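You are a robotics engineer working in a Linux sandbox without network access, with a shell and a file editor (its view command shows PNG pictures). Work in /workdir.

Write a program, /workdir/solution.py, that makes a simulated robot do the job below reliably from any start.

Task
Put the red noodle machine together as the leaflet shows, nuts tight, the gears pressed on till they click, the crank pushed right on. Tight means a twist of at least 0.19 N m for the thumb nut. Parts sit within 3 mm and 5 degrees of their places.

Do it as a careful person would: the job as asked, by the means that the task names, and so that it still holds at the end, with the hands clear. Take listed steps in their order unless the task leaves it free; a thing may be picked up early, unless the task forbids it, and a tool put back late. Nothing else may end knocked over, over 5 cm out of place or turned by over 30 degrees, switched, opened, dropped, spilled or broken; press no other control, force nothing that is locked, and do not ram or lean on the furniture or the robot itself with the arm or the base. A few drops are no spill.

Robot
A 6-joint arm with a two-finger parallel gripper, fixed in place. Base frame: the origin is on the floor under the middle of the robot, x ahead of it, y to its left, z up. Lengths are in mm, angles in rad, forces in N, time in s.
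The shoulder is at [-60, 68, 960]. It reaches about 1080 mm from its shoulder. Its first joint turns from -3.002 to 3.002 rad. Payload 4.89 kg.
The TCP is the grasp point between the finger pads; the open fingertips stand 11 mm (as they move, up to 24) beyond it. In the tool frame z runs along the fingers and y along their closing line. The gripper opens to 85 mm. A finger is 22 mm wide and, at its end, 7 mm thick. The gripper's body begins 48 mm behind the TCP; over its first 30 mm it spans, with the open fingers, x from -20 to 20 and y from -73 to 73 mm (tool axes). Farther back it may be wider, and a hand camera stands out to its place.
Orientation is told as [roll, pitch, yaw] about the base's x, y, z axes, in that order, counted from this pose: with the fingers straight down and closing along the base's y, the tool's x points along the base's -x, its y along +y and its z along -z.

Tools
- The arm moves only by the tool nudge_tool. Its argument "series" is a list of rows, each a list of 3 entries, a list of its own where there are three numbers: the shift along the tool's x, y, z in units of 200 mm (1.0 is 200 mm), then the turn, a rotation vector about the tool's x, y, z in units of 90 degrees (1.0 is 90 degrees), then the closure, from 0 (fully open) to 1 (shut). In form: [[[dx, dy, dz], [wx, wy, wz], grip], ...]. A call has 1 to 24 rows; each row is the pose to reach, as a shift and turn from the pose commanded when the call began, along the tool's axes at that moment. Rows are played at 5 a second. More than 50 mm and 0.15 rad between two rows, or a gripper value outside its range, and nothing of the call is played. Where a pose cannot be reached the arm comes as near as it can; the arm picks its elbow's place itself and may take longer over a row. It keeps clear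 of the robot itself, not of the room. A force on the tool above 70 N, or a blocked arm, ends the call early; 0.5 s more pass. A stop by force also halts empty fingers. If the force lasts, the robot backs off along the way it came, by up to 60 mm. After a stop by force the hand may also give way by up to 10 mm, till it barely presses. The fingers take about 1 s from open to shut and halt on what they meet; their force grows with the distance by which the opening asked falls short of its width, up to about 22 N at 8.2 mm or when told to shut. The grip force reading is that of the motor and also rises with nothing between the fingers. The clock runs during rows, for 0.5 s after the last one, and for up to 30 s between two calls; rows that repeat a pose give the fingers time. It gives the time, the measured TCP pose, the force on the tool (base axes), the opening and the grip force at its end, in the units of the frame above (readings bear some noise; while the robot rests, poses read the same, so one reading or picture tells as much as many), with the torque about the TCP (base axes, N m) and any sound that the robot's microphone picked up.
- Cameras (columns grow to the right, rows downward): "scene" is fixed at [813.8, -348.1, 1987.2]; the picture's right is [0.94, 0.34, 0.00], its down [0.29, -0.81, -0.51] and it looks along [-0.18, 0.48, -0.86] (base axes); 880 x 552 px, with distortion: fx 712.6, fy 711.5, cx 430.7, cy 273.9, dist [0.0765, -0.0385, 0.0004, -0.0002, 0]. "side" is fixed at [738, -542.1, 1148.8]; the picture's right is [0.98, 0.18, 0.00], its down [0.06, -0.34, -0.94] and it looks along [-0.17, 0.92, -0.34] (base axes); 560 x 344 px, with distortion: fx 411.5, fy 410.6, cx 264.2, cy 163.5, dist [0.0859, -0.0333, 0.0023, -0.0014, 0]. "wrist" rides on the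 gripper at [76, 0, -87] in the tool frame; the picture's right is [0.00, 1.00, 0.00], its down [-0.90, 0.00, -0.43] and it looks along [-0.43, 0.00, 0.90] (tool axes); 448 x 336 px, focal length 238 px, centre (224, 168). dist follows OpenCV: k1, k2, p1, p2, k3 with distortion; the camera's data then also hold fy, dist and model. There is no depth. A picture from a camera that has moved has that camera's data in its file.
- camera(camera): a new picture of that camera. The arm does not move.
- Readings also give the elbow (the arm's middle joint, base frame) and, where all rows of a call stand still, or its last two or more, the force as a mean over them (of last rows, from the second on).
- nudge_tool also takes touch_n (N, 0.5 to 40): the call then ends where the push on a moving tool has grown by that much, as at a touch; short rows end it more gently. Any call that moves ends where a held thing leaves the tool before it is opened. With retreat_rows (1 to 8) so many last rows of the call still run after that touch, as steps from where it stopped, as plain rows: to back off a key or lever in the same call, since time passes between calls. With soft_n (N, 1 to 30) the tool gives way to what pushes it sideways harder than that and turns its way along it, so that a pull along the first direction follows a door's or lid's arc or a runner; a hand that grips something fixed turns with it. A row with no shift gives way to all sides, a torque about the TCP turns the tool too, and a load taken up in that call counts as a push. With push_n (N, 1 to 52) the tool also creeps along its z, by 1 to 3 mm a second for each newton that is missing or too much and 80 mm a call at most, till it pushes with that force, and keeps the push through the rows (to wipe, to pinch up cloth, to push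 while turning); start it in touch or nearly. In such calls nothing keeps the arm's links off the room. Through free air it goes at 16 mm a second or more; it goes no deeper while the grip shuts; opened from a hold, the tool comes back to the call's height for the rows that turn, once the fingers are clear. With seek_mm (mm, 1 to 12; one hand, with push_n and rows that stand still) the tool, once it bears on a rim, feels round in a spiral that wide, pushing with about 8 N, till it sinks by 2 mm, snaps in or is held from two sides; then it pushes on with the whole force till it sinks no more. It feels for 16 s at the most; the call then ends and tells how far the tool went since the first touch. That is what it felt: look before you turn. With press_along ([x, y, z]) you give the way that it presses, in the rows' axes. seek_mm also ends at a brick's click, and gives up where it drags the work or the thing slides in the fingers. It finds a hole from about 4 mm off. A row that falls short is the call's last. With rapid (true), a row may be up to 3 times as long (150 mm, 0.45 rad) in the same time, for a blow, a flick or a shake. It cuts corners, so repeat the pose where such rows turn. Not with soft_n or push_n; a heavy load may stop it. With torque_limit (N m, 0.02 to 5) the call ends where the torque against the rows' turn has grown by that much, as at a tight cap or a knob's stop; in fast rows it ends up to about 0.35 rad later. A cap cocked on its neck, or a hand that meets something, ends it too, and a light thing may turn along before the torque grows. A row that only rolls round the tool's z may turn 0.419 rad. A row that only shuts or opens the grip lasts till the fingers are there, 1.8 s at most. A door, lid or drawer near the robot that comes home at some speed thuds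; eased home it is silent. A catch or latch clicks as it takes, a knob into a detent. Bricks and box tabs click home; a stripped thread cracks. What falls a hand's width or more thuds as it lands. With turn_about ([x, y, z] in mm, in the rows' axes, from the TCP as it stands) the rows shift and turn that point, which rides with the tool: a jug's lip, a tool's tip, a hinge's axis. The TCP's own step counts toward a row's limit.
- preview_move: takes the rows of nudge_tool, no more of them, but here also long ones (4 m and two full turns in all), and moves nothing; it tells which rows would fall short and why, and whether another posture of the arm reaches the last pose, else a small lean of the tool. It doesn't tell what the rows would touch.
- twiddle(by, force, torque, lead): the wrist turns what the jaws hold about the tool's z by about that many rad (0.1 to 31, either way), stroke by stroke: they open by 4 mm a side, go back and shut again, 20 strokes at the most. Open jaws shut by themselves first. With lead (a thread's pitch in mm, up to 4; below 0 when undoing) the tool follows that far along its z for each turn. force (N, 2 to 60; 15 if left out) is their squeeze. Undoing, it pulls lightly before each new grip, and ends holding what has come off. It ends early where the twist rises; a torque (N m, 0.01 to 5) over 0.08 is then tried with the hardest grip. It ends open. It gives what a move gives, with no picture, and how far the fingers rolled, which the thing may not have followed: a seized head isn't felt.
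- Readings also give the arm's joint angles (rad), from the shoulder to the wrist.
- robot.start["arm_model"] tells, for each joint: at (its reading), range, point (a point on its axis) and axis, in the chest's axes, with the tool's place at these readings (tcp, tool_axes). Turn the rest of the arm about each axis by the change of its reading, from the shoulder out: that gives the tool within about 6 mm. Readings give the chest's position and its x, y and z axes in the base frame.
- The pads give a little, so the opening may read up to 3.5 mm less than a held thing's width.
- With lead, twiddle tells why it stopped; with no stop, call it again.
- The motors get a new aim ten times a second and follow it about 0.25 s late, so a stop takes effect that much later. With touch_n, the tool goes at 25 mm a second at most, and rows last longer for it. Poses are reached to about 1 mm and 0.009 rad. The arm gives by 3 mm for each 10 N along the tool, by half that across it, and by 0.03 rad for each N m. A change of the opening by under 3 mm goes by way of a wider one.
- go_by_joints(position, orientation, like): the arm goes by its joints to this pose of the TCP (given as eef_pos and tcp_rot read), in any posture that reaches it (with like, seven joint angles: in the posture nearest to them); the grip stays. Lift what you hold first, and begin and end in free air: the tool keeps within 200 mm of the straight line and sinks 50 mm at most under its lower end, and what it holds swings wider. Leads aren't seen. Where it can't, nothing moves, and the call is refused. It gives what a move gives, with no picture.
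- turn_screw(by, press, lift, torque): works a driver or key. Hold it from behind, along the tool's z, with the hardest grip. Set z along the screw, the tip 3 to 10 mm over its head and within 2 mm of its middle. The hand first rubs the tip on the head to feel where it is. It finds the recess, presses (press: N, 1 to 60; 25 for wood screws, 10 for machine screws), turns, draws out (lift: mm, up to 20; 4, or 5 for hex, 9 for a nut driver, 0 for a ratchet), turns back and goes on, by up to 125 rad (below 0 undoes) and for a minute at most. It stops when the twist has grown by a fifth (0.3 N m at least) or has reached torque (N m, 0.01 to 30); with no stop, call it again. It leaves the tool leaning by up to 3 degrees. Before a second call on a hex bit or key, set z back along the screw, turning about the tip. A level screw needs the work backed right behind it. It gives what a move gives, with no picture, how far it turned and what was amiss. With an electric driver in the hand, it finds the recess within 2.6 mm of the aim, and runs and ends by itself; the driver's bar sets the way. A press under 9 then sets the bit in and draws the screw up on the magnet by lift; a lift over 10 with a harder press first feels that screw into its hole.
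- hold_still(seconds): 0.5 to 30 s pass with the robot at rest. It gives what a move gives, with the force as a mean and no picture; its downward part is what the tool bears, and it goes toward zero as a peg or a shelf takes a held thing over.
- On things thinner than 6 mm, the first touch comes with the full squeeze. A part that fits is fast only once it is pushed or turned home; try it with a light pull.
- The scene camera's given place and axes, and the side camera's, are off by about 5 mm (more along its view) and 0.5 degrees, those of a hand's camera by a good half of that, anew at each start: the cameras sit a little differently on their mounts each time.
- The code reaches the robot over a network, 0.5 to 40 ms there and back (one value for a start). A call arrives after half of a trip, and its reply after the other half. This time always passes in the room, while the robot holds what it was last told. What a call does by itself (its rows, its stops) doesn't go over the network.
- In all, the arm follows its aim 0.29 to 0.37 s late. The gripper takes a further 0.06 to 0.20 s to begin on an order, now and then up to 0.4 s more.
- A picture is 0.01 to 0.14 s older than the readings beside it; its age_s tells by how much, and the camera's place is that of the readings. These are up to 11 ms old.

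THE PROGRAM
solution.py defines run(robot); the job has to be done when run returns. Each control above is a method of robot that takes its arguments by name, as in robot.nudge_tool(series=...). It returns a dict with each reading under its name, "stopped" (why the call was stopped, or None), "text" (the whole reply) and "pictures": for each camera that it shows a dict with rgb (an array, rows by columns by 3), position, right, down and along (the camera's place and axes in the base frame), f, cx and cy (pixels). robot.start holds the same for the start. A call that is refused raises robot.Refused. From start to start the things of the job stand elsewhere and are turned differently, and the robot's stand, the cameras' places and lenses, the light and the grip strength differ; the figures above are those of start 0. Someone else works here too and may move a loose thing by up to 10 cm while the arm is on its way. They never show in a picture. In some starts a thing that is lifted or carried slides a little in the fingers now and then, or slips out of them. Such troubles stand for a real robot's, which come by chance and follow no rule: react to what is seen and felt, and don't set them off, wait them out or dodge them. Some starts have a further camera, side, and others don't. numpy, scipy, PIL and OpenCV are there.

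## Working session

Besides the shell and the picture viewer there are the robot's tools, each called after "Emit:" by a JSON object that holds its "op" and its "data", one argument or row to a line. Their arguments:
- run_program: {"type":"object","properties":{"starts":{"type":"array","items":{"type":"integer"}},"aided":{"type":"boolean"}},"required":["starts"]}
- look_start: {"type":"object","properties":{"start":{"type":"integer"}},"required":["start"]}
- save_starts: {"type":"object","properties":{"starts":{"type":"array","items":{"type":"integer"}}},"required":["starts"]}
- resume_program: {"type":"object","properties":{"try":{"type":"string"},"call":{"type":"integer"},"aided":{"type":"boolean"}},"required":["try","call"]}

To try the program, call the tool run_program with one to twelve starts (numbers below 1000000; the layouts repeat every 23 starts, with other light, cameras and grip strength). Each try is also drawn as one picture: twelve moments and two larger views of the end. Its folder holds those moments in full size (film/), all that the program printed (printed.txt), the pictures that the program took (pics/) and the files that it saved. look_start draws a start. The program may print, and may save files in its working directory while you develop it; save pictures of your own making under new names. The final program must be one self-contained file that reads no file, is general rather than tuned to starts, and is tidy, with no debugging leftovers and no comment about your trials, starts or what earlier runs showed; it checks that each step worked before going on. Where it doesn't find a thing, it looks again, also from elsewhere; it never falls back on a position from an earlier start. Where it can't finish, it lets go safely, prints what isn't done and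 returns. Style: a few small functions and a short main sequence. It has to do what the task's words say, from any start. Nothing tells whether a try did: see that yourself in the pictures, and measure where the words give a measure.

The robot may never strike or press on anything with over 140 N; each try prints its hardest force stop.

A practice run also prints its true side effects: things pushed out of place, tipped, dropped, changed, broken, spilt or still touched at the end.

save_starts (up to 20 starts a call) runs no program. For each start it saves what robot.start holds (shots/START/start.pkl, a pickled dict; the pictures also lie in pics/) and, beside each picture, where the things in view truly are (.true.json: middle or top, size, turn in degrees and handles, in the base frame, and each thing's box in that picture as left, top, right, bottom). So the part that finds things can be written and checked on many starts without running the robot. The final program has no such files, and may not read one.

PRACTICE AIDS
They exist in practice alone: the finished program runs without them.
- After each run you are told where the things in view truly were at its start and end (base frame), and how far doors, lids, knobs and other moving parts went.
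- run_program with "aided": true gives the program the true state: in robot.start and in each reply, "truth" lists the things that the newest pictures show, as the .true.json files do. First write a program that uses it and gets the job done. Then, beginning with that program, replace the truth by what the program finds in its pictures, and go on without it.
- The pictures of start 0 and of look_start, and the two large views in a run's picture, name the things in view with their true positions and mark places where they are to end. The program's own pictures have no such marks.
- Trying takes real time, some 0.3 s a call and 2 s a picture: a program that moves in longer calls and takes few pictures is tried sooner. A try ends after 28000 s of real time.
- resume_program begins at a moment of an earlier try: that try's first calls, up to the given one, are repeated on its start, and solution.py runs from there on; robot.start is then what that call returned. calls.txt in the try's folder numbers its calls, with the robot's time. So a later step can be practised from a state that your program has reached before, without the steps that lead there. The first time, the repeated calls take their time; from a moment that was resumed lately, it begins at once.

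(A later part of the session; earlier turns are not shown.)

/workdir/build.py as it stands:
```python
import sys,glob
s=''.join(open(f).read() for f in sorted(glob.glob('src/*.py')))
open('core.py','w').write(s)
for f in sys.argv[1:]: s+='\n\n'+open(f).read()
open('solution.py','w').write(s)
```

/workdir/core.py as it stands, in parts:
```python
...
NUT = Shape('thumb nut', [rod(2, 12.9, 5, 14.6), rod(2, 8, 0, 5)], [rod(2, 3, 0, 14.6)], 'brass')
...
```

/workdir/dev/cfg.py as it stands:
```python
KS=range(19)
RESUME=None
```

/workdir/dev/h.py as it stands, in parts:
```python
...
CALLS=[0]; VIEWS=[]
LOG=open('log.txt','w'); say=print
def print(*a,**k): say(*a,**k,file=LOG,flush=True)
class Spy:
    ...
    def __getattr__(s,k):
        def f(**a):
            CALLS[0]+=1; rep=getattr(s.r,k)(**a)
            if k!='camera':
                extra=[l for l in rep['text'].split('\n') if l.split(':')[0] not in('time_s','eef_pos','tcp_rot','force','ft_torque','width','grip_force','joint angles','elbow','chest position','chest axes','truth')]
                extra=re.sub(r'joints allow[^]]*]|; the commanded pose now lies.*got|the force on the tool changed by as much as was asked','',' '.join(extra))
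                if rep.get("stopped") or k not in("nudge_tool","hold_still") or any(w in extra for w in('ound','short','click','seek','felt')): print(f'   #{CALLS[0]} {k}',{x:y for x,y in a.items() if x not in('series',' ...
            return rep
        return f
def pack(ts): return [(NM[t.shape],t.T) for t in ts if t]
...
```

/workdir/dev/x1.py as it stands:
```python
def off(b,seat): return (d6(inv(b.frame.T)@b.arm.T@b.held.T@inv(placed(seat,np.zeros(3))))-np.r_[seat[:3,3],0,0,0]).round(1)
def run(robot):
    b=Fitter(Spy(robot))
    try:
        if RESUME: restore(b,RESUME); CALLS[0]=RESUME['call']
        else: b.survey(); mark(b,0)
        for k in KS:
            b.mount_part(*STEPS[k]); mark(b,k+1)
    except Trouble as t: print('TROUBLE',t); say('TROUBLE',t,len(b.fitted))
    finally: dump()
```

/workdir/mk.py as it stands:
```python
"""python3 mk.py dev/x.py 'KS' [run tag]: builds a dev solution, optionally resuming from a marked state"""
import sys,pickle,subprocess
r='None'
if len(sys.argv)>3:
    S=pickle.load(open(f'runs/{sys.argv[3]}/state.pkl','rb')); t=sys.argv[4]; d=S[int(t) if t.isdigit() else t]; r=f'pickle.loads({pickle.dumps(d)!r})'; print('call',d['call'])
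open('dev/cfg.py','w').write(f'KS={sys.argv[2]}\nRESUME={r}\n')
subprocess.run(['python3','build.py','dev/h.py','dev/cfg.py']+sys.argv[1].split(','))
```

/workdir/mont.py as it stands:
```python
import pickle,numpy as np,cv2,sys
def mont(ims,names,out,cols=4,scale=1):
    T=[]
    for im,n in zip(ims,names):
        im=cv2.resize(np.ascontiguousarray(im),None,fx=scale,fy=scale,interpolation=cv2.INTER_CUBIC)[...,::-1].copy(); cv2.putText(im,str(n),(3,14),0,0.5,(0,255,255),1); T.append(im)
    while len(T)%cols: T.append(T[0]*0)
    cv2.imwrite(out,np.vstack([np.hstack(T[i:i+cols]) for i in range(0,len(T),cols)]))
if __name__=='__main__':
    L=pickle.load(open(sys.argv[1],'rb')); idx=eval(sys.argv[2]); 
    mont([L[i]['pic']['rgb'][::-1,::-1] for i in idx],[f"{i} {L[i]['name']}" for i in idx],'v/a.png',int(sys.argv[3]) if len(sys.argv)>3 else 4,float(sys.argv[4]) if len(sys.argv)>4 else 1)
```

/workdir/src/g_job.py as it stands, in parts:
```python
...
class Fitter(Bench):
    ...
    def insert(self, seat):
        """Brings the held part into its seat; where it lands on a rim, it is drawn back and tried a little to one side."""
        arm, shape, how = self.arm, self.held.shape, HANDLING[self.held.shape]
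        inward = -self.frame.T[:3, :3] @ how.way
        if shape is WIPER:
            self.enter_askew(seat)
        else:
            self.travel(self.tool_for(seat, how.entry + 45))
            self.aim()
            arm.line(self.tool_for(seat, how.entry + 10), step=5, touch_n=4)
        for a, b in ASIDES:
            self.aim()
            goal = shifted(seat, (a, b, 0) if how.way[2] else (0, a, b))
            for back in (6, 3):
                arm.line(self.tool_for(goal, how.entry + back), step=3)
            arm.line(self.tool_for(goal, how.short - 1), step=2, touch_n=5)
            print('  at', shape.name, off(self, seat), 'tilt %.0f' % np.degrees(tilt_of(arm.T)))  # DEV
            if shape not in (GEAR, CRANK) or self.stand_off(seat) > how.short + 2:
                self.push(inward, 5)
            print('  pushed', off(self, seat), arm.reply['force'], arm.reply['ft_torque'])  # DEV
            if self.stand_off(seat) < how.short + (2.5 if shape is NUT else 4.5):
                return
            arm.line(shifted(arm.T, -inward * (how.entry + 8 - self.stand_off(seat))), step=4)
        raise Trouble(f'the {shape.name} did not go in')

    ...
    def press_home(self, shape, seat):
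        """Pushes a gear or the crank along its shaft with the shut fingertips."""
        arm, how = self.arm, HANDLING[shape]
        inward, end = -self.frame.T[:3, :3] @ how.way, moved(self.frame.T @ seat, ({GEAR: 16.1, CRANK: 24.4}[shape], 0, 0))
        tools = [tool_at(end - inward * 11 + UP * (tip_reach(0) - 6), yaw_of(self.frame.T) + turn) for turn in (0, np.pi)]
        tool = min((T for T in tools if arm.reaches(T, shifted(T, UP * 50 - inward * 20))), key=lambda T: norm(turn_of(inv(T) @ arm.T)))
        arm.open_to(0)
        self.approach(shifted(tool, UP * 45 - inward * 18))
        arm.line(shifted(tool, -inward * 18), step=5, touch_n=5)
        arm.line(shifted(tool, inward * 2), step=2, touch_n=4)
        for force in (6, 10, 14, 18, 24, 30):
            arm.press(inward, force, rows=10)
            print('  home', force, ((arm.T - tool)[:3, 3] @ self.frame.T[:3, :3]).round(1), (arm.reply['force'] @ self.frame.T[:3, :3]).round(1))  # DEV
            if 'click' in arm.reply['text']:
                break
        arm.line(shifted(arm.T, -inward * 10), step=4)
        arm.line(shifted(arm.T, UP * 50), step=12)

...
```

Emit:
{"op": "run_program", "data": {
  "starts": [0,2,7,14]
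}}

```text
start 0: the program ran to its end; ended at 798 s after 455 calls; force stops 0; side effects: nm nut2 is still touched; picture: runs/013_start0/film.png
truly, at the start (base frame, mm): machine frame middle [575.0, 326.0, 808.0], turned -138.0 degrees; roller wiper middle [384.0, 668.0, 762.0], turned -45.0 degrees; roller wiper middle [408.0, 692.0, 762.0], turned -45.0 degrees; drive roller middle [324.0, 602.0, 764.0], turned 45.0 degrees; smooth roller middle [249.0, 544.0, 764.0], turned 45.0 degrees; ribbed roller middle [349.0, 643.0, 764.0], turned 45.0 degrees; ribbed roller middle [282.0, 577.0, 764.0], turned 45.0 degrees; bearing bar middle [935.0, 383.0, 758.0], turned -12.0 degrees; bearing bar middle [776.0, 256.0, 762.0], turned -45.0 degrees; hopper middle [580.0, 554.0, 760.0], turned 148.0 degrees; gear guard middle [795.0, 83.0, 795.0], turned -38.0 degrees; crank middle [941.0, 234.0, 754.0], turned 45.0 degrees; gear middle [758.0, 150.0, 765.0], turned -100.0 degrees; gear middle [789.0, 182.0, 765.0], turned -99.0 degrees; gear middle [821.0, 214.0, 765.0], turned -98.0 degrees; gear middle [853.0, 246.0, 765.0], turned -97.0 degrees
truly, at the end (base frame, mm): machine frame middle [575.0, 326.0, 808.0], turned -138.0 degrees; roller wiper middle [530.0, 350.0, 803.0], turned -138.0 degrees; roller wiper middle [595.0, 281.0, 803.0], turned -138.0 degrees; drive roller middle [528.0, 346.0, 834.0], turned -48.0 degrees; smooth roller middle [556.0, 332.0, 834.0], turned -48.0 degrees; ribbed roller middle [579.0, 307.0, 834.0], turned -48.0 degrees; ribbed roller middle [599.0, 285.0, 834.0], turned -48.0 degrees; bearing bar middle [612.0, 360.0, 857.0], turned 42.0 degrees; bearing bar middle [514.0, 270.0, 857.0],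 turned -138.0 degrees; hopper middle [580.0, 554.0, 760.0], turned 148.0 degrees; gear guard middle [795.0, 83.0, 795.0], turned -38.0 degrees; crank middle [941.0, 234.0, 754.0], turned 45.0 degrees; gear middle [758.0, 150.0, 765.0], turned -105.0 degrees; gear middle [789.0, 182.0, 765.0], turned -105.0 degrees; gear middle [821.0, 214.0, 765.0], turned -104.0 degrees; gear middle [853.0, 246.0, 765.0], turned -104.0 degrees
TROUBLE still holding 8

start 2: the program ran to its end; ended at 856 s after 487 calls; force stops 0; side effects: nm nut3 is still touched; picture: runs/013_start2/film.png
truly, at the start (base frame, mm): machine frame middle [652.0, -255.0, 808.0], turned -164.0 degrees; roller wiper middle [742.0, 36.0, 762.0], turned -90.0 degrees; roller wiper middle [776.0, 36.0, 762.0], turned -90.0 degrees; drive roller middle [653.0, 32.0, 764.0], turned 0.0 degrees; smooth roller middle [559.0, 43.0, 764.0], turned 0.0 degrees; ribbed roller middle [700.0, 43.0, 764.0], turned 0.0 degrees; ribbed roller middle [606.0, 43.0, 764.0], turned 0.0 degrees; bearing bar middle [745.0, -501.0, 762.0], turned 94.0 degrees; bearing bar middle [720.0, -408.0, 758.0], turned -89.0 degrees; hopper middle [976.0, 108.0, 760.0], turned -67.0 degrees; gear guard middle [706.0, -711.0, 791.0], turned 77.0 degrees; crank middle [831.0, -650.0, 754.0], turned 0.0 degrees; gear middle [642.0, -579.0, 765.0], turned -142.0 degrees; gear middle [687.0, -579.0, 765.0], turned -144.0 degrees; gear middle [732.0, -579.0, 765.0], turned -146.0 degrees; gear middle [777.0, -579.0, 765.0], turned -141.0 degrees
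truly, at the end (base frame, mm): machine frame middle [652.0, -255.0, 808.0], turned -164.0 degrees; roller wiper middle [624.0, -214.0, 803.0], turned -164.0 degrees; roller wiper middle [649.0, -305.0, 803.0], turned -164.0 degrees; drive roller middle [619.0, -215.0, 834.0], turned -74.0 degrees; smooth roller middle [639.0, -241.0, 834.0], turned -74.0 degrees; ribbed roller middle [648.0, -273.0, 834.0], turned -74.0 degrees; ribbed roller middle [656.0, -303.0, 834.0], turned -74.0 degrees; bearing bar middle [573.0, -278.0, 857.0], turned 16.0 degrees; bearing bar middle [701.0, -240.0, 857.0], turned 16.0 degrees; hopper middle [976.0, 108.0, 760.0], turned -67.0 degrees; gear guard middle [706.0, -711.0, 791.0], turned 77.0 degrees; crank middle [831.0, -650.0, 754.0], turned 0.0 degrees; gear middle [642.0, -579.0, 765.0], turned -166.0 degrees; gear middle [687.0, -579.0, 765.0], turned -165.0 degrees; gear middle [732.0, -579.0, 765.0], turned -165.0 degrees; gear middle [777.0, -579.0, 765.0], turned -160.0 degrees
TROUBLE still holding 8

start 7: the program ran to its end; ended at 912 s after 489 calls; force stops 0; side effects: nm nut2 is still touched; picture: runs/013_start7/film.png
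truly, at the start (base frame, mm): machine frame middle [585.0, -331.0, 808.0], turned -136.0 degrees; roller wiper middle [826.0, -79.0, 762.0], turned -137.0 degrees; roller wiper middle [849.0, -104.0, 762.0], turned -137.0 degrees; drive roller middle [760.0, -18.0, 764.0], turned -47.0 degrees; smooth roller middle [704.0, 59.0, 764.0], turned -47.0 degrees; ribbed roller middle [801.0, -44.0, 764.0], turned -47.0 degrees; ribbed roller middle [737.0, 24.0, 764.0], turned -47.0 degrees; bearing bar middle [601.0, -599.0, 758.0], turned 22.0 degrees; bearing bar middle [492.0, -722.0, 758.0], turned -41.0 degrees; hopper middle [887.0, -144.0, 764.0], turned -137.0 degrees; gear guard middle [413.0, -247.0, 791.0], turned -72.0 degrees; crank middle [411.0, -623.0, 754.0], turned -45.0 degrees; gear middle [327.0, -439.0, 765.0], turned 166.0 degrees; gear middle [359.0, -471.0, 765.0], turned 165.0 degrees; gear middle [391.0, -503.0, 765.0], turned 169.0 degrees; gear middle [422.0, -535.0, 765.0], turned -169.0 degrees
truly, at the end (base frame, mm): machine frame middle [585.0, -331.0, 808.0], turned -136.0 degrees; roller wiper middle [540.0, -309.0, 803.0], turned -136.0 degrees; roller wiper middle [606.0, -375.0, 803.0], turned -136.0 degrees; drive roller middle [537.0, -312.0, 834.0], turned -46.0 degrees; smooth roller middle [566.0, -325.0, 834.0], turned -46.0 degrees; ribbed roller middle [611.0, -372.0, 834.0], turned -46.0 degrees; ribbed roller middle [590.0, -350.0, 834.0], turned -46.0 degrees; bearing bar middle [525.0, -390.0, 857.0], turned 44.0 degrees; bearing bar middle [621.0, -295.0, 857.0], turned 44.0 degrees; hopper middle [887.0, -144.0, 764.0], turned -137.0 degrees; gear guard middle [413.0, -247.0, 791.0], turned -72.0 degrees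; crank middle [411.0, -623.0, 754.0], turned -45.0 degrees; gear middle [327.0, -439.0, 765.0], turned 165.0 degrees; gear middle [359.0, -471.0, 765.0], turned 164.0 degrees; gear middle [391.0, -503.0, 765.0], turned 168.0 degrees; gear middle [422.0, -535.0, 765.0], turned -164.0 degrees
TROUBLE still holding 9

start 14: the program ran to its end; ended at 1925 s after 758 calls; force stops 0; side effects: nm guard is still touched; picture: runs/013_start14/film.png
truly, at the start (base frame, mm): machine frame middle [689.0, -104.0, 808.0], turned 107.0 degrees; roller wiper middle [739.0, 206.0, 762.0], turned -88.0 degrees; roller wiper middle [773.0, 208.0, 762.0], turned -88.0 degrees; drive roller middle [649.0, 198.0, 764.0], turned 2.0 degrees; smooth roller middle [555.0, 206.0, 764.0], turned 2.0 degrees; ribbed roller middle [696.0, 211.0, 764.0], turned 2.0 degrees; ribbed roller middle [602.0, 207.0, 764.0], turned 2.0 degrees; bearing bar middle [652.0, -497.0, 762.0], turned 93.0 degrees; bearing bar middle [730.0, -368.0, 762.0], turned -90.0 degrees; hopper middle [828.0, 210.0, 764.0], turned -88.0 degrees; gear guard middle [675.0, -625.0, 791.0], turned 65.0 degrees; crank middle [831.0, -500.0, 754.0], turned 0.0 degrees; gear middle [642.0, -429.0, 765.0], turned -168.0 degrees; gear middle [687.0, -429.0, 765.0], turned -170.0 degrees; gear middle [732.0, -429.0, 765.0], turned -172.0 degrees; gear middle [777.0, -429.0, 765.0], turned -173.0 degrees
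truly, at the end (base frame, mm): machine frame middle [688.0, -104.0, 808.0], turned 106.0 degrees; roller wiper middle [728.0, -75.0, 803.0], turned 106.0 degrees; roller wiper middle [638.0, -101.0, 803.0], turned 106.0 degrees; drive roller middle [727.0, -70.0, 834.0], turned -163.0 degrees; smooth roller middle [702.0, -90.0, 834.0], turned -164.0 degrees; ribbed roller middle [640.0, -108.0, 834.0], turned -164.0 degrees; ribbed roller middle [669.0, -99.0, 834.0], turned -164.0 degrees; bearing bar middle [665.0, -24.0, 857.0], turned 106.0 degrees; bearing bar middle [703.0, -153.0, 857.0], turned 106.0 degrees; hopper middle [829.0, 210.0, 764.0], turned -88.0 degrees; gear guard middle [713.0, -188.0, 828.0], turned 107.0 degrees; crank middle [831.0, -500.0, 754.0], turned 0.0 degrees; gear middle [663.0, -183.0, 834.0], turned 16.0 degrees; gear middle [691.0, -175.0, 834.0], turned -164.0 degrees; gear middle [724.0, -165.0, 834.0], turned -164.0 degrees; gear middle [753.0, -157.0, 834.0], turned -163.0 degrees
TROUBLE still holding 16
```

```bash
cd /workdir; sed -n '/^== 7 /,$p' runs/013_start14/log.txt | cut -c1-190 | grep -v "held\|frame\|confirm\|== ..h"
```

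```text
== 7 call 325
== 7h call 343
  at bar [-0.2  0.   0.2  0.1 -0.3 -0.1] tilt 0
  pushed [ 0.  -0.  -1.  -0.1 -0.3 -0.1] [-0.1, 1.1, 5.2] [0.02, 0.13, -0.03]
  inspect [-0.5 -0.2 -0.4] 0.63
== 8 call 359
== 8h call 376
  at thumb nut [-0.2  0.2  7.1  0.2 -0.2 -0.3] tilt 0
  pushed [-0.1  0.1  7.1  0.1 -0.2 -0.3] [-1.2, -0.4, 3.5] [0.04, 0.01, -0.01]
   #388 twiddle {'by': 31, 'force': 15, 'torque': 0.26, 'lead': 1.0} F [ 0.5 -0.2  1. ] w 38.3 | mean force: [-0.01, 0.15, -0.06] fingers rolled: 20.595 strokes: 7
  twiddled [ 0.1  0.4  4.5 -0.9 -0.7 80.3]
   #391 twiddle {'by': 31, 'force': 15, 'torque': 0.26, 'lead': 1.0} F [ 0.1  0.4 -1.3] w 38.5 | mean force: [0.04, -0.04, -0.22] fingers rolled: 20.595 strokes: 7
  twiddled [ 0.1  0.6  2.6 -0.6 -1.  80.5]
   #394 twiddle {'by': 31, 'force': 15, 'torque': 0.26, 'lead': 1.0} F [0.  0.  0.3] w 39.2 | mean force: [0.08, 0.07, -0.03] fingers rolled: 10.472 strokes: 9 stopped: the twist at the wris
  twiddled [ -0.2  -0.6   2.5  -0.5   0.1 -88.6]
  inspect [ 0.  -0.2  0. ] 0.57
== 9 call 398
== 9h call 415
   #424 nudge_tool {'touch_n': 5} F [0.1 0.  0.2] w 26.1 |  stopped in row 6: 
  at thumb nut [-0.  -0.   6.8 -0.1  0.1  0. ] tilt 0
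  pushed [-0.  -0.   6.8  0.  -0.1  0. ] [-3.5, 2.6, 4.0] [0.02, 0.04, 0.0]
   #426 twiddle {'by': 31, 'force': 15, 'torque': 0.26, 'lead': 1.0} F [-0.1 -0.3  0.3] w 38.6 | mean force: [0.05, -0.27, -0.26] fingers rolled: 20.42 strokes: 7
  twiddled [ 0.1  0.2  4.7 -0.5 -0.7 90.6]
   #429 twiddle {'by': 31, 'force': 15, 'torque': 0.26, 'lead': 1.0} F [0.5 0.5 0.8] w 38.6 | mean force: [0.08, 0.0, -0.19] fingers rolled: 20.42 strokes: 7
  twiddled [ 0.   0.1  2.6  0.2 -0.4 90.7]
   #432 twiddle {'by': 31, 'force': 15, 'torque': 0.26, 'lead': 1.0} F [-0.7  0.  -0.1] w 38.9 | mean force: [0.16, 0.14, -0.06] fingers rolled: 6.877 strokes: 5 stopped: the twist at the wr
  twiddled [   0.     0.     2.6    0.     0.1 -105.9]
  inspect [-0.3 -0.1  0. ] 0.66
== 10 call 436
   #463 nudge_tool {'touch_n': 5} F [ 0.7 -0.4 -0.8] w 25.4 |  stopped in row 6: 
  at thumb nut [ 0.1  0.   6.5 -0.2 -0.1  0.3] tilt 0
  pushed [ 0.1  0.   6.5 -0.2 -0.1  0.3] [-0.8, -0.3, 4.5] [-0.01, 0.04, 0.02]
   #465 twiddle {'by': 31, 'force': 15, 'torque': 0.26, 'lead': 1.0} F [0.4 0.1 0.1] w 38.6 | mean force: [0.2, 0.07, 0.06] fingers rolled: 20.769 strokes: 7
  twiddled [ 0.1 -0.2  4.2 -1.3 -0.6 70. ]
   #468 twiddle {'by': 31, 'force': 15, 'torque': 0.26, 'lead': 1.0} F [-0.2 -0.6  0.1] w 38.3 | mean force: [-0.09, -0.18, -0.15] fingers rolled: 20.769 strokes: 7
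  twiddled [ 0.  -0.   1.7 -0.9 -0.8 70.2]
   #471 twiddle {'by': 31, 'force': 15, 'torque': 0.26, 'lead': 1.0} F [-0.3 -1.   0.2] w 38.9 | mean force: [-0.01, 0.19, 0.01] fingers rolled: 9.966 strokes: 8 stopped: the twist at the wr
  twiddled [ -0.3   0.2   1.5  -0.4   0.4 -26.1]
  inspect [ 0.2 -0.5 -0.5] 0.58
== 11 call 475
   #501 nudge_tool {'touch_n': 5} F [-1.3 -0.6 -0.3] w 25.3 |  stopped in row 6: 
  at thumb nut [ 0.1  0.2  6.5 -0.2  0.1 -0. ] tilt 0
  pushed [ 0.1  0.2  6.5 -0.2  0.2  0. ] [-4.4, -0.6, 3.9] [-0.03, 0.07, 0.02]
   #503 twiddle {'by': 31, 'force': 15, 'torque': 0.26, 'lead': 1.0} F [-0.1  0.6 -0.3] w 40.0 | mean force: [0.06, 0.03, -0.29] fingers rolled: 17.628 strokes: 7
  twiddled [   0.2    1.4    4.6    0.2    0.3 -109.9]
   #505 twiddle {'by': 31, 'force': 15, 'torque': 0.26, 'lead': 1.0} F [ 0.1  0.1 -0.3] w 38.4 | mean force: [0.03, -0.15, -0.2] fingers rolled: 17.628 strokes: 7
  twiddled [   0.     1.3    3.1    0.4    0.6 -109.3]
   #507 twiddle {'by': 31, 'force': 15, 'torque': 0.26, 'lead': 1.0} F [0.  0.1 0.3] w 38.1 | mean force: [-0.23, 0.18, 0.13] fingers rolled: 6.789 strokes: 6 stopped: the twist at the wrist
  twiddled [-0.1 -0.8  2.8  0.4  0.2 71.1]
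  inspect [-0.  -0.2 -0.1] 0.64
== 12 call 511
  at gear [-3.9  0.4  0.5 -0.3 -0.1 -0. ] tilt 0
  pushed [-3.9  0.4  0.5 -0.3 -0.1 -0. ] [-0.1, -0.8, 1.6] [0.03, -0.05, -0.01]
  home 6 [ 1.3 -0.5 -0.7] [-3.6 -0.2  0.1]
  home 10 [ 1.5 -0.4 -0.6] [-9.5  0.1 -0.4]
  home 14 [ 1.6 -0.4 -0.1] [-15.   -0.2   0.6]
  home 18 [ 1.4 -0.3  0.6] [-17.1  -1.8   0.3]
  home 24 [ 1.5 -0.3  0.7] [-22.6  -1.5  -0.4]
  home 30 [ 1.7 -0.2  0.8] [-30.6  -3.6  -0. ]
  inspect [ 0.8  0.3 -0.7] 0.61
== 13 call 555
  at gear [-2.   0.8  0.6 -0.2 -0.2 -0. ] tilt 0
  pushed [-2.   0.8  0.6 -0.2 -0.2 -0. ] [1.2, -0.1, 0.6] [-0.02, -0.03, -0.03]
  home 6 [ 1.5 -0.1 -0.5] [-6.2 -0.1  0. ]
  home 10 [ 1.5 -0.3 -0.5] [-10.4   0.2   0.4]
  home 14 [ 1.4 -0.3  0.1] [-14.6   0.1  -0.5]
  home 18 [ 1.5  0.  -0.2] [-17.2  -0.8   0.4]
  home 24 [1.6 0.1 0.4] [-22.3  -1.5  -0.6]
  home 30 [2.2 0.  0.6] [-31.8  -2.5  -0.4]
  inspect [ 1.   0.1 -0.7] 0.58
== 14 call 599
  at gear [-2.8 -0.2 -0.5  0.3 -0.2 -0.3] tilt 0
  pushed [-2.8 -0.2 -0.5  0.3 -0.2 -0.3] [-0.2, -0.4, 0.0] [0.01, 0.03, -0.01]
  home 6 [1.6 1.3 0.4] [-5.9  0.6 -0.1]
  home 10 [1.5 1.6 0.1] [-10.3   0.2   0.5]
  home 14 [1.6 1.7 0.2] [-13.4  -1.   -0.2]
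  home 18 [1.8 1.7 0.2] [-19.2  -2.   -0.4]
  home 24 [1.9 1.8 0.4] [-22.2  -0.7   0.1]
  home 30 [2.1 1.8 0.5] [-30.4  -2.4   0.5]
  inspect [ 0.9  0.2 -0.8] 0.60
== 15 call 643
  at gear [-3.1  0.2  0.4  0.3  0.   0.2] tilt 1
  pushed [-3.1  0.2  0.4  0.3  0.   0.2] [-0.5, 0.2, -0.8] [-0.01, 0.01, 0.0]
  home 6 [ 1.5 -0.6 -1.4] [-6.4  0.1 -0.2]
  home 10 [ 1.5 -0.8 -1.4] [-10.4  -0.1   0.3]
  home 14 [ 1.7 -0.6 -1.2] [-14.7  -2.8   0.4]
  home 18 [ 1.7 -0.6 -1. ] [-17.6  -1.5   0.4]
  home 24 [ 2.  -0.5 -0.5] [-23.2  -0.3  -0.2]
  home 30 [ 2.4  0.1 -0.3] [-28.9  -1.1   1. ]
  inspect [ 1.6  0.3 -0.9] 0.63
== 16 call 687
   #713 nudge_tool {'touch_n': 5} F [ 0.6 -0.7  0.7] w 20.8 |  stopped in row 10: 
  at guard [ 0.8 -0.3  5.2 -0.2 -0.3  0.2] tilt 1
  pushed [ 0.9 -0.4  5.2 -0.3 -0.3  0.2] [0.0, 1.2, 3.6] [0.16, 0.16, -0.06]
   #720 nudge_tool {'touch_n': 5} F [-0.7  0.8 -0.2] w 20.8 |  stopped in row 5: 
  at guard [ 0.7  0.3 15.7  0.4  0.2 -0.4] tilt 1
  pushed [ 0.7  0.8  5.3  0.5  0.1 -0.4] [-1.9, 0.0, 4.8] [0.13, 0.14, -0.02]
   #728 nudge_tool {'touch_n': 5} F [ 0.2 -0.6  0.3] w 20.8 |  stopped in row 5: 
  at guard [-1.5 -1.2 17.2 -0.  -0.2  0.1] tilt 1
  pushed [-1.3 -0.9 17.2  0.1 -0.   0.3] [-0.9, 0.0, 4.9] [-0.05, 0.04, -0.01]
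   #735 nudge_tool {'touch_n': 5} F [ 1.2 -0.1  0.6] w 20.8 |  stopped in row 12: 
  at guard [ 0.6  1.3  5.1 -0.3  0.  -0.5] tilt 1
  pushed [ 1.1  1.1  5.  -0.3 -0.2  0. ] [-0.3, 0.2, 3.9] [0.15, 0.08, -0.02]
   #742 nudge_tool {'touch_n': 5} F [ 0.1 -0.2  1.9] w 20.8 |  stopped in row 6: 
  at guard [ 0.1 -1.3 17.5  0.1 -0.2  0.2] tilt 1
  pushed [-0.1 -1.2 17.5  0.1 -0.1  0.2] [-0.7, 1.1, 4.5] [0.01, 0.0, -0.02]
   #749 nudge_tool {'touch_n': 5} F [-0.2 -0.2  0.3] w 20.8 |  stopped in row 12: 
  at guard [1.9 0.7 5.6 0.  0.1 0.2] tilt 0
  pushed [1.9 0.4 5.6 0.1 0.1 0.2] [-2.2, 0.0, 3.6] [0.01, 0.07, -0.01]
   #756 nudge_tool {'touch_n': 5} F [-0.1 -0.3  0.3] w 20.8 |  stopped in row 5: 
  at guard [-2.3  0.7 17.3  0.   0.1 -0.3] tilt 0
  pushed [-2.6  0.7 17.3  0.   0.2 -0.3] [-0.3, 0.4, 2.2] [0.02, 0.01, -0.01]
the guard did not go in; trying again
TROUBLE still holding
```

```bash
cd /workdir; sed -n '/^== 8 /,$p' runs/013_start0/log.txt | cut -c1-190 | head -42
```

```text
== 8 call 340
   confirm thumb nut [-0.1  1.2  0.5] z -0.2 0.68 0.74 [-0.1  0.1 -0. ]
   confirm thumb nut [-0.1 -0.1  0.7] z 0.4 0.63 0.57 [-0.1  0.1  0. ]
   #358 held [-0.   0.1 -0.  -0.  -0.  -0. ] 25 [-0.1  0.1 -0.   0.  -0.4 -0. ] 27 w25.1
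== 8h call 358
   #361 held [ 0.  0.  0. -0.  0. -0.] -16 [ 0.1 -0.1  3.1  0.  -0.1  0. ] 18 w25.1
      frame [-0.2 -0.5  0. ] 0.54
   #364 held [-0.  0. -0. -0. -0. -0.] 16 [-0.2  0.   0.   0.  -0.3 -0. ] 19 w25.1
      frame [-0.  -0.6  0. ] 0.56
   #367 nudge_tool {'touch_n': 5} F [ 0.6  0.2 -0.2] w 25.1 |  stopped in row 6: 
  at thumb nut [ 0.1 -0.6  6.5  0.  -0.   0.1] tilt 1
  pushed [ 0.1 -0.6  6.5  0.  -0.   0.1] [-0.1, -0.5, 3.9] [0.0, 0.02, -0.01]
   #369 twiddle {'by': 31, 'force': 15, 'torque': 0.26, 'lead': 1.0} F [0.6 0.3 0.6] w 38.4 | mean force: [0.03, 0.17, -0.15] fingers rolled: 14.137 strokes: 6
  twiddled [  0.3  -0.2   4.2  -1.1  -0.6 112. ]
   #372 twiddle {'by': 31, 'force': 15, 'torque': 0.26, 'lead': 1.0} F [ 0.4 -0.5  0.1] w 0.3 | mean force: [-0.08, 0.18, 0.29] fingers rolled: 13.16 strokes: 5 stopped: the grip shut on not
  twiddled [  1.3  -0.6   5.6  -1.1  -1.8 152.4]
   #375 twiddle {'by': 31, 'force': 15, 'torque': 0.26, 'lead': 1.0} F [-0.3 -0.3 -0.5] w 0.3 | mean force: [0.33, -0.09, 0.97] fingers rolled: 0.0 strokes: 0 stopped: the jaws are shut, and
  twiddled [-0.4 -0.3  5.6 -0.2 -0.  -0.2]
   #377 twiddle {'by': 31, 'force': 15, 'torque': 0.26, 'lead': 1.0} F [-0.3  0.6  0.6] w 0.3 | mean force: [-0.16, 0.05, 0.67] fingers rolled: 0.0 strokes: 0 stopped: the jaws are shut, and
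  twiddled [ 0.2  0.1  5.7  0.3 -0.1  0.2]
   #379 twiddle {'by': 31, 'force': 15, 'torque': 0.26, 'lead': 1.0} F [-0.3  0.5  0. ] w 0.3 | mean force: [0.02, -0.2, 0.89] fingers rolled: 0.0 strokes: 0 stopped: the jaws are shut, and 
  twiddled [ 0.2  0.1  5.7  0.3 -0.1  0.2]
   #381 twiddle {'by': 31, 'force': 15, 'torque': 0.26, 'lead': 1.0} F [0.2 0.4 0.2] w 0.3 | mean force: [0.0, -0.1, 0.9] fingers rolled: 0.0 strokes: 0 stopped: the jaws are shut, and hold 
  twiddled [ 0.3 -0.1  5.4 -0.3  0.1 -0.3]
the thumb nut did not get tight; trying again
   confirm thumb nut [-0.   0.3  1.6] z 5.5 0.72 0.73 [-0. -0.  0.]
   confirm thumb nut [-0.   0.   0.3] z 5.8 0.67 0.57 [-0.1 -0.1 -0. ]
   #402 held [-0.   0.1 -0.   0.   0.   0. ] 10 [-2.2  0.   3.   0.   0.5 -0. ] 26 w25.7
== 8h call 402
   #405 held [0.  0.1 0.  0.  0.  0. ] 15 [-1.7  0.1  2.6  0.  -0.1 -0. ] 19 w25.7
      frame [-0.   0.4  0. ] 0.53
   #408 held [ 0. -0.  0.  0.  0. -0.] 13 [ 0.3 -0.  -0.   0.   3.2 -0. ] 19 w25.7
      frame [ 0.2  0.2 -0.2] 0.55
   #411 nudge_tool {'touch_n': 5} F [-0.3  0.  -0.1] w 25.7 |  stopped in row 4: 
  at thumb nut [-0.4  0.3 17.8  0.2  0.1  0.1] tilt 1
  pushed [-0.4  0.2 17.8  0.2  0.2  0.1] [-0.9, -0.9, 4.5] [0.01, 0.04, 0.01]
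   #415 held [-0.1  0.  -0.  -0.   0.   0. ] 0 [-0.5 -0.1 -0.2 -0.  -0.2  0. ] 20 w25.7
      frame [ 1.2 -0.1 -0.3] 0.54
   #418 nudge_tool {'touch_n': 5} F [ 0.5  0.5 -1.4] w 25.7 |  stopped in row 3: 
  at thumb nut [ 1.5  0.1 17.5 -0.2 -0.5  0.1] tilt 1
  pushed [ 1.1 -0.2 17.5 -0.  -0.3  0.1] [-1.0, 0.2, 5.4] [0.0, -0.02, 0.0]
   #422 held [-0.1  0.  -0.   0.   0.   0. ] -8 [-0.7 -0.1 -0.3 -0.  -0.   0. ] 21 w25.7
```

```bash
cd /workdir
sed -n '/^== 12 /,/^== 13 /p' runs/013_start14/log.txt | cut -c1-200; grep -il "click" runs/013_start14/*.txt; python3 sv.py 013_start14 "[555,687,707,710,717,746]" 3 1.3 1
```

```text
== 12 call 511
   confirm gear [-0.4 -0.9  2.1] z 27.0 0.41 0.46 [-0.   0.1 -0. ]
   confirm gear [ 0.2  0.  -0.9] z 26.0 0.29 0.43 [ 0.1 -0.1 -0. ]
   #529 held [-0.  0. -0. -0.  0.  0.] -0 [-1.8 -0.   2.7  0.   0.2 -0. ] 12 w18.1
== 12h call 529
   #533 held [-0.  0. -0.  0.  0.  0.] -0 [-1.8  0.1  2.6 -0.   0.1  0.1] 13 w18.1
      frame [ 0.1 -0.4  0. ] 0.54
   #536 held [-0.  0. -0.  0.  0.  0.] -5 [-1.9  0.1  2.6 -0.   0.1  0.1] 11 w18.1
      frame [-0.3 -0.5 -0.1] 0.50
  at gear [-3.9  0.4  0.5 -0.3 -0.1 -0. ] tilt 0
  pushed [-3.9  0.4  0.5 -0.3 -0.1 -0. ] [-0.1, -0.8, 1.6] [0.03, -0.05, -0.01]
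  home 6 [ 1.3 -0.5 -0.7] [-3.6 -0.2  0.1]
  home 10 [ 1.5 -0.4 -0.6] [-9.5  0.1 -0.4]
  home 14 [ 1.6 -0.4 -0.1] [-15.   -0.2   0.6]
  home 18 [ 1.4 -0.3  0.6] [-17.1  -1.8   0.3]
  home 24 [ 1.5 -0.3  0.7] [-22.6  -1.5  -0.4]
  home 30 [ 1.7 -0.2  0.8] [-30.6  -3.6  -0. ]
      frame [-0.2 -0.   0. ] 0.65
  inspect [ 0.8  0.3 -0.7] 0.61
== 13 call 555
```

View /workdir/v/a.png

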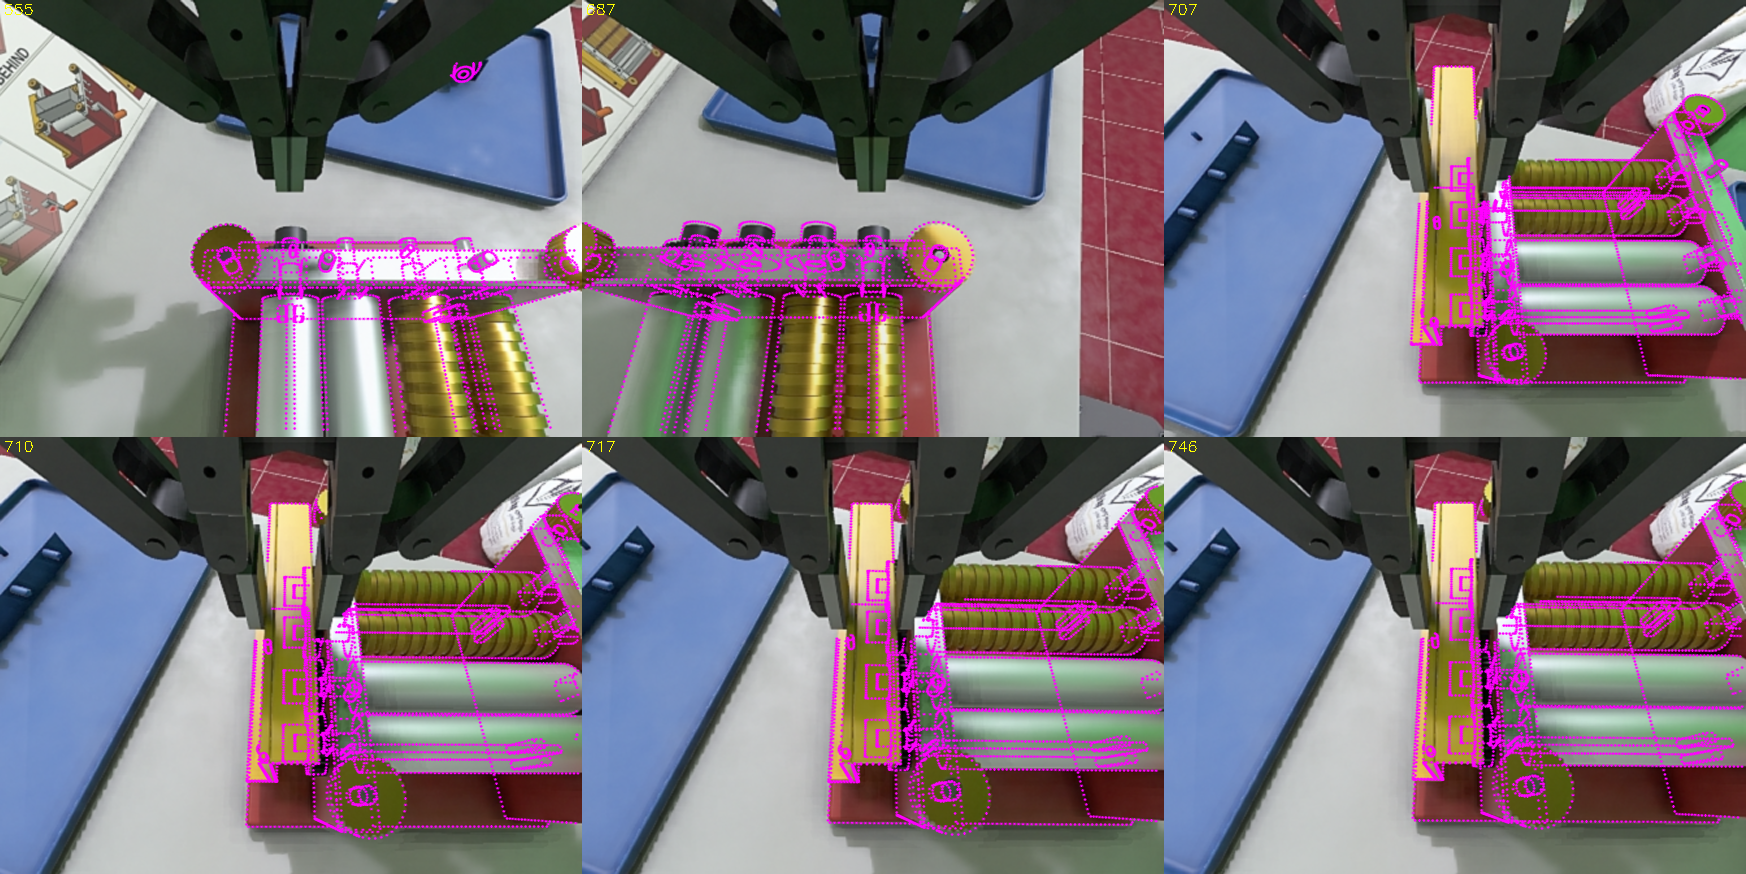

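```bash
cd /workdir; python3 - <<'E'
s=open('dev/h.py').read()
s=s.replace("            if k!='camera':\n","            if k!='camera':\n                FULL.write(f'#{CALLS[0]} {k} '+str({x:y for x,y in a.items() if x!='series'})+'\\n'+rep['text']+'\\n'+str([x for x in rep if x not in KEYS])+'\\n'); KEYS.update(rep)\n")
s=s.replace("LOG=open(","FULL=open('full.txt','w'); KEYS=set()\nLOG=open(")
open('dev/h.py','w').write(s)
s=open('src/g_job.py').read()
s=s.replace("for force in (6, 10, 14, 18, 24, 30):","for force in (3, 8, 16, 24, 32, 40, 48):")
s=s.replace("(2.5 if shape is NUT else 4.5)","(2.5 if shape is NUT else 6.5)")
open('src/g_job.py','w').write(s)
E
python3 mk.py dev/x1.py "[2,6,7,12,18,16,17]"
```

```text
(no output)
```

Emit:
{"op": "run_program", "data": {
  "starts": [14,7]
}}

```text
start 14: the program ran to its end; ended at 421 s after 276 calls; force stops 0; side effects: nm crank is still touched; nm drive is still touched; picture: runs/014_start14/film.png
truly, at the start (base frame, mm): machine frame middle [689.0, -104.0, 808.0], turned 107.0 degrees; roller wiper middle [739.0, 206.0, 762.0], turned -88.0 degrees; roller wiper middle [773.0, 208.0, 762.0], turned -88.0 degrees; drive roller middle [649.0, 198.0, 764.0], turned 2.0 degrees; smooth roller middle [555.0, 206.0, 764.0], turned 2.0 degrees; ribbed roller middle [696.0, 211.0, 764.0], turned 2.0 degrees; ribbed roller middle [602.0, 207.0, 764.0], turned 2.0 degrees; bearing bar middle [652.0, -497.0, 762.0], turned 93.0 degrees; bearing bar middle [730.0, -368.0, 762.0], turned -90.0 degrees; hopper middle [828.0, 210.0, 764.0], turned -88.0 degrees; gear guard middle [675.0, -625.0, 791.0], turned 65.0 degrees; crank middle [831.0, -500.0, 754.0], turned 0.0 degrees;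 gear middle [642.0, -429.0, 765.0], turned -168.0 degrees; gear middle [687.0, -429.0, 765.0], turned -170.0 degrees; gear middle [732.0, -429.0, 765.0], turned -172.0 degrees; gear middle [777.0, -429.0, 765.0], turned -173.0 degrees
truly, at the end (base frame, mm): machine frame middle [666.0, -86.0, 808.0], turned 114.0 degrees; roller wiper middle [739.0, 206.0, 762.0], turned -88.0 degrees; roller wiper middle [773.0, 208.0, 762.0], turned -88.0 degrees; drive roller middle [700.0, -48.0, 834.0], turned -156.0 degrees; smooth roller middle [555.0, 206.0, 764.0], turned 2.0 degrees; ribbed roller middle [696.0, 211.0, 764.0], turned 2.0 degrees; ribbed roller middle [602.0, 207.0, 764.0], turned 2.0 degrees; bearing bar middle [633.0, -11.0, 857.0], turned 114.0 degrees; bearing bar middle [687.0, -132.0, 857.0], turned 114.0 degrees; hopper middle [828.0, 210.0, 764.0], turned -88.0 degrees; gear guard middle [675.0, -625.0, 791.0], turned 65.0 degrees; crank middle [651.0, 53.0, 838.0], turned -162.0 degrees; gear middle [642.0, -429.0, 765.0], turned -173.0 degrees; gear middle [687.0, -429.0, 765.0], turned -172.0 degrees; gear middle [732.0, -429.0, 765.0], turned -173.0 degrees; gear middle [738.0, -131.0, 834.0], turned 24.0 degrees
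TROUBLE still holding 4

start 7: the program ran to its end; ended at 549 s after 367 calls; force stops 0; side effects: nm crank is still touched; picture: runs/014_start7/film.png
truly, at the start (base frame, mm): machine frame middle [585.0, -331.0, 808.0], turned -136.0 degrees; roller wiper middle [826.0, -79.0, 762.0], turned -137.0 degrees; roller wiper middle [849.0, -104.0, 762.0], turned -137.0 degrees; drive roller middle [760.0, -18.0, 764.0], turned -47.0 degrees; smooth roller middle [704.0, 59.0, 764.0], turned -47.0 degrees; ribbed roller middle [801.0, -44.0, 764.0], turned -47.0 degrees; ribbed roller middle [737.0, 24.0, 764.0], turned -47.0 degrees; bearing bar middle [601.0, -599.0, 758.0], turned 22.0 degrees; bearing bar middle [492.0, -722.0, 758.0], turned -41.0 degrees; hopper middle [887.0, -144.0, 764.0], turned -137.0 degrees; gear guard middle [413.0, -247.0, 791.0], turned -72.0 degrees; crank middle [411.0, -623.0, 754.0], turned -45.0 degrees; gear middle [327.0, -439.0, 765.0], turned 166.0 degrees; gear middle [359.0, -471.0, 765.0], turned 165.0 degrees; gear middle [391.0, -503.0, 765.0], turned 169.0 degrees; gear middle [422.0, -535.0, 765.0], turned -169.0 degrees
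truly, at the end (base frame, mm): machine frame middle [566.0, -349.0, 808.0], turned -132.0 degrees; roller wiper middle [826.0, -79.0, 762.0], turned -137.0 degrees; roller wiper middle [849.0, -104.0, 762.0], turned -137.0 degrees; drive roller middle [516.0, -334.0, 834.0], turned -41.0 degrees; smooth roller middle [704.0, 58.0, 764.0], turned -47.0 degrees; ribbed roller middle [801.0, -43.0, 764.0], turned 133.0 degrees; ribbed roller middle [737.0, 24.0, 764.0], turned -47.0 degrees; bearing bar middle [599.0, -311.0, 857.0], turned -132.0 degrees; bearing bar middle [511.0, -412.0, 857.0], turned 48.0 degrees; hopper middle [887.0, -144.0, 764.0], turned -137.0 degrees; gear guard middle [413.0, -247.0, 791.0], turned -72.0 degrees; crank middle [464.0, -439.0, 834.0], turned -39.0 degrees; gear middle [315.0, -456.0, 765.0], turned 142.0 degrees; gear middle [347.0, -488.0, 765.0], turned 139.0 degrees; gear middle [380.0, -519.0, 765.0], turned 141.0 degrees; gear middle [576.0, -266.0, 834.0], turned -37.0 degrees
TROUBLE still holding 4
```

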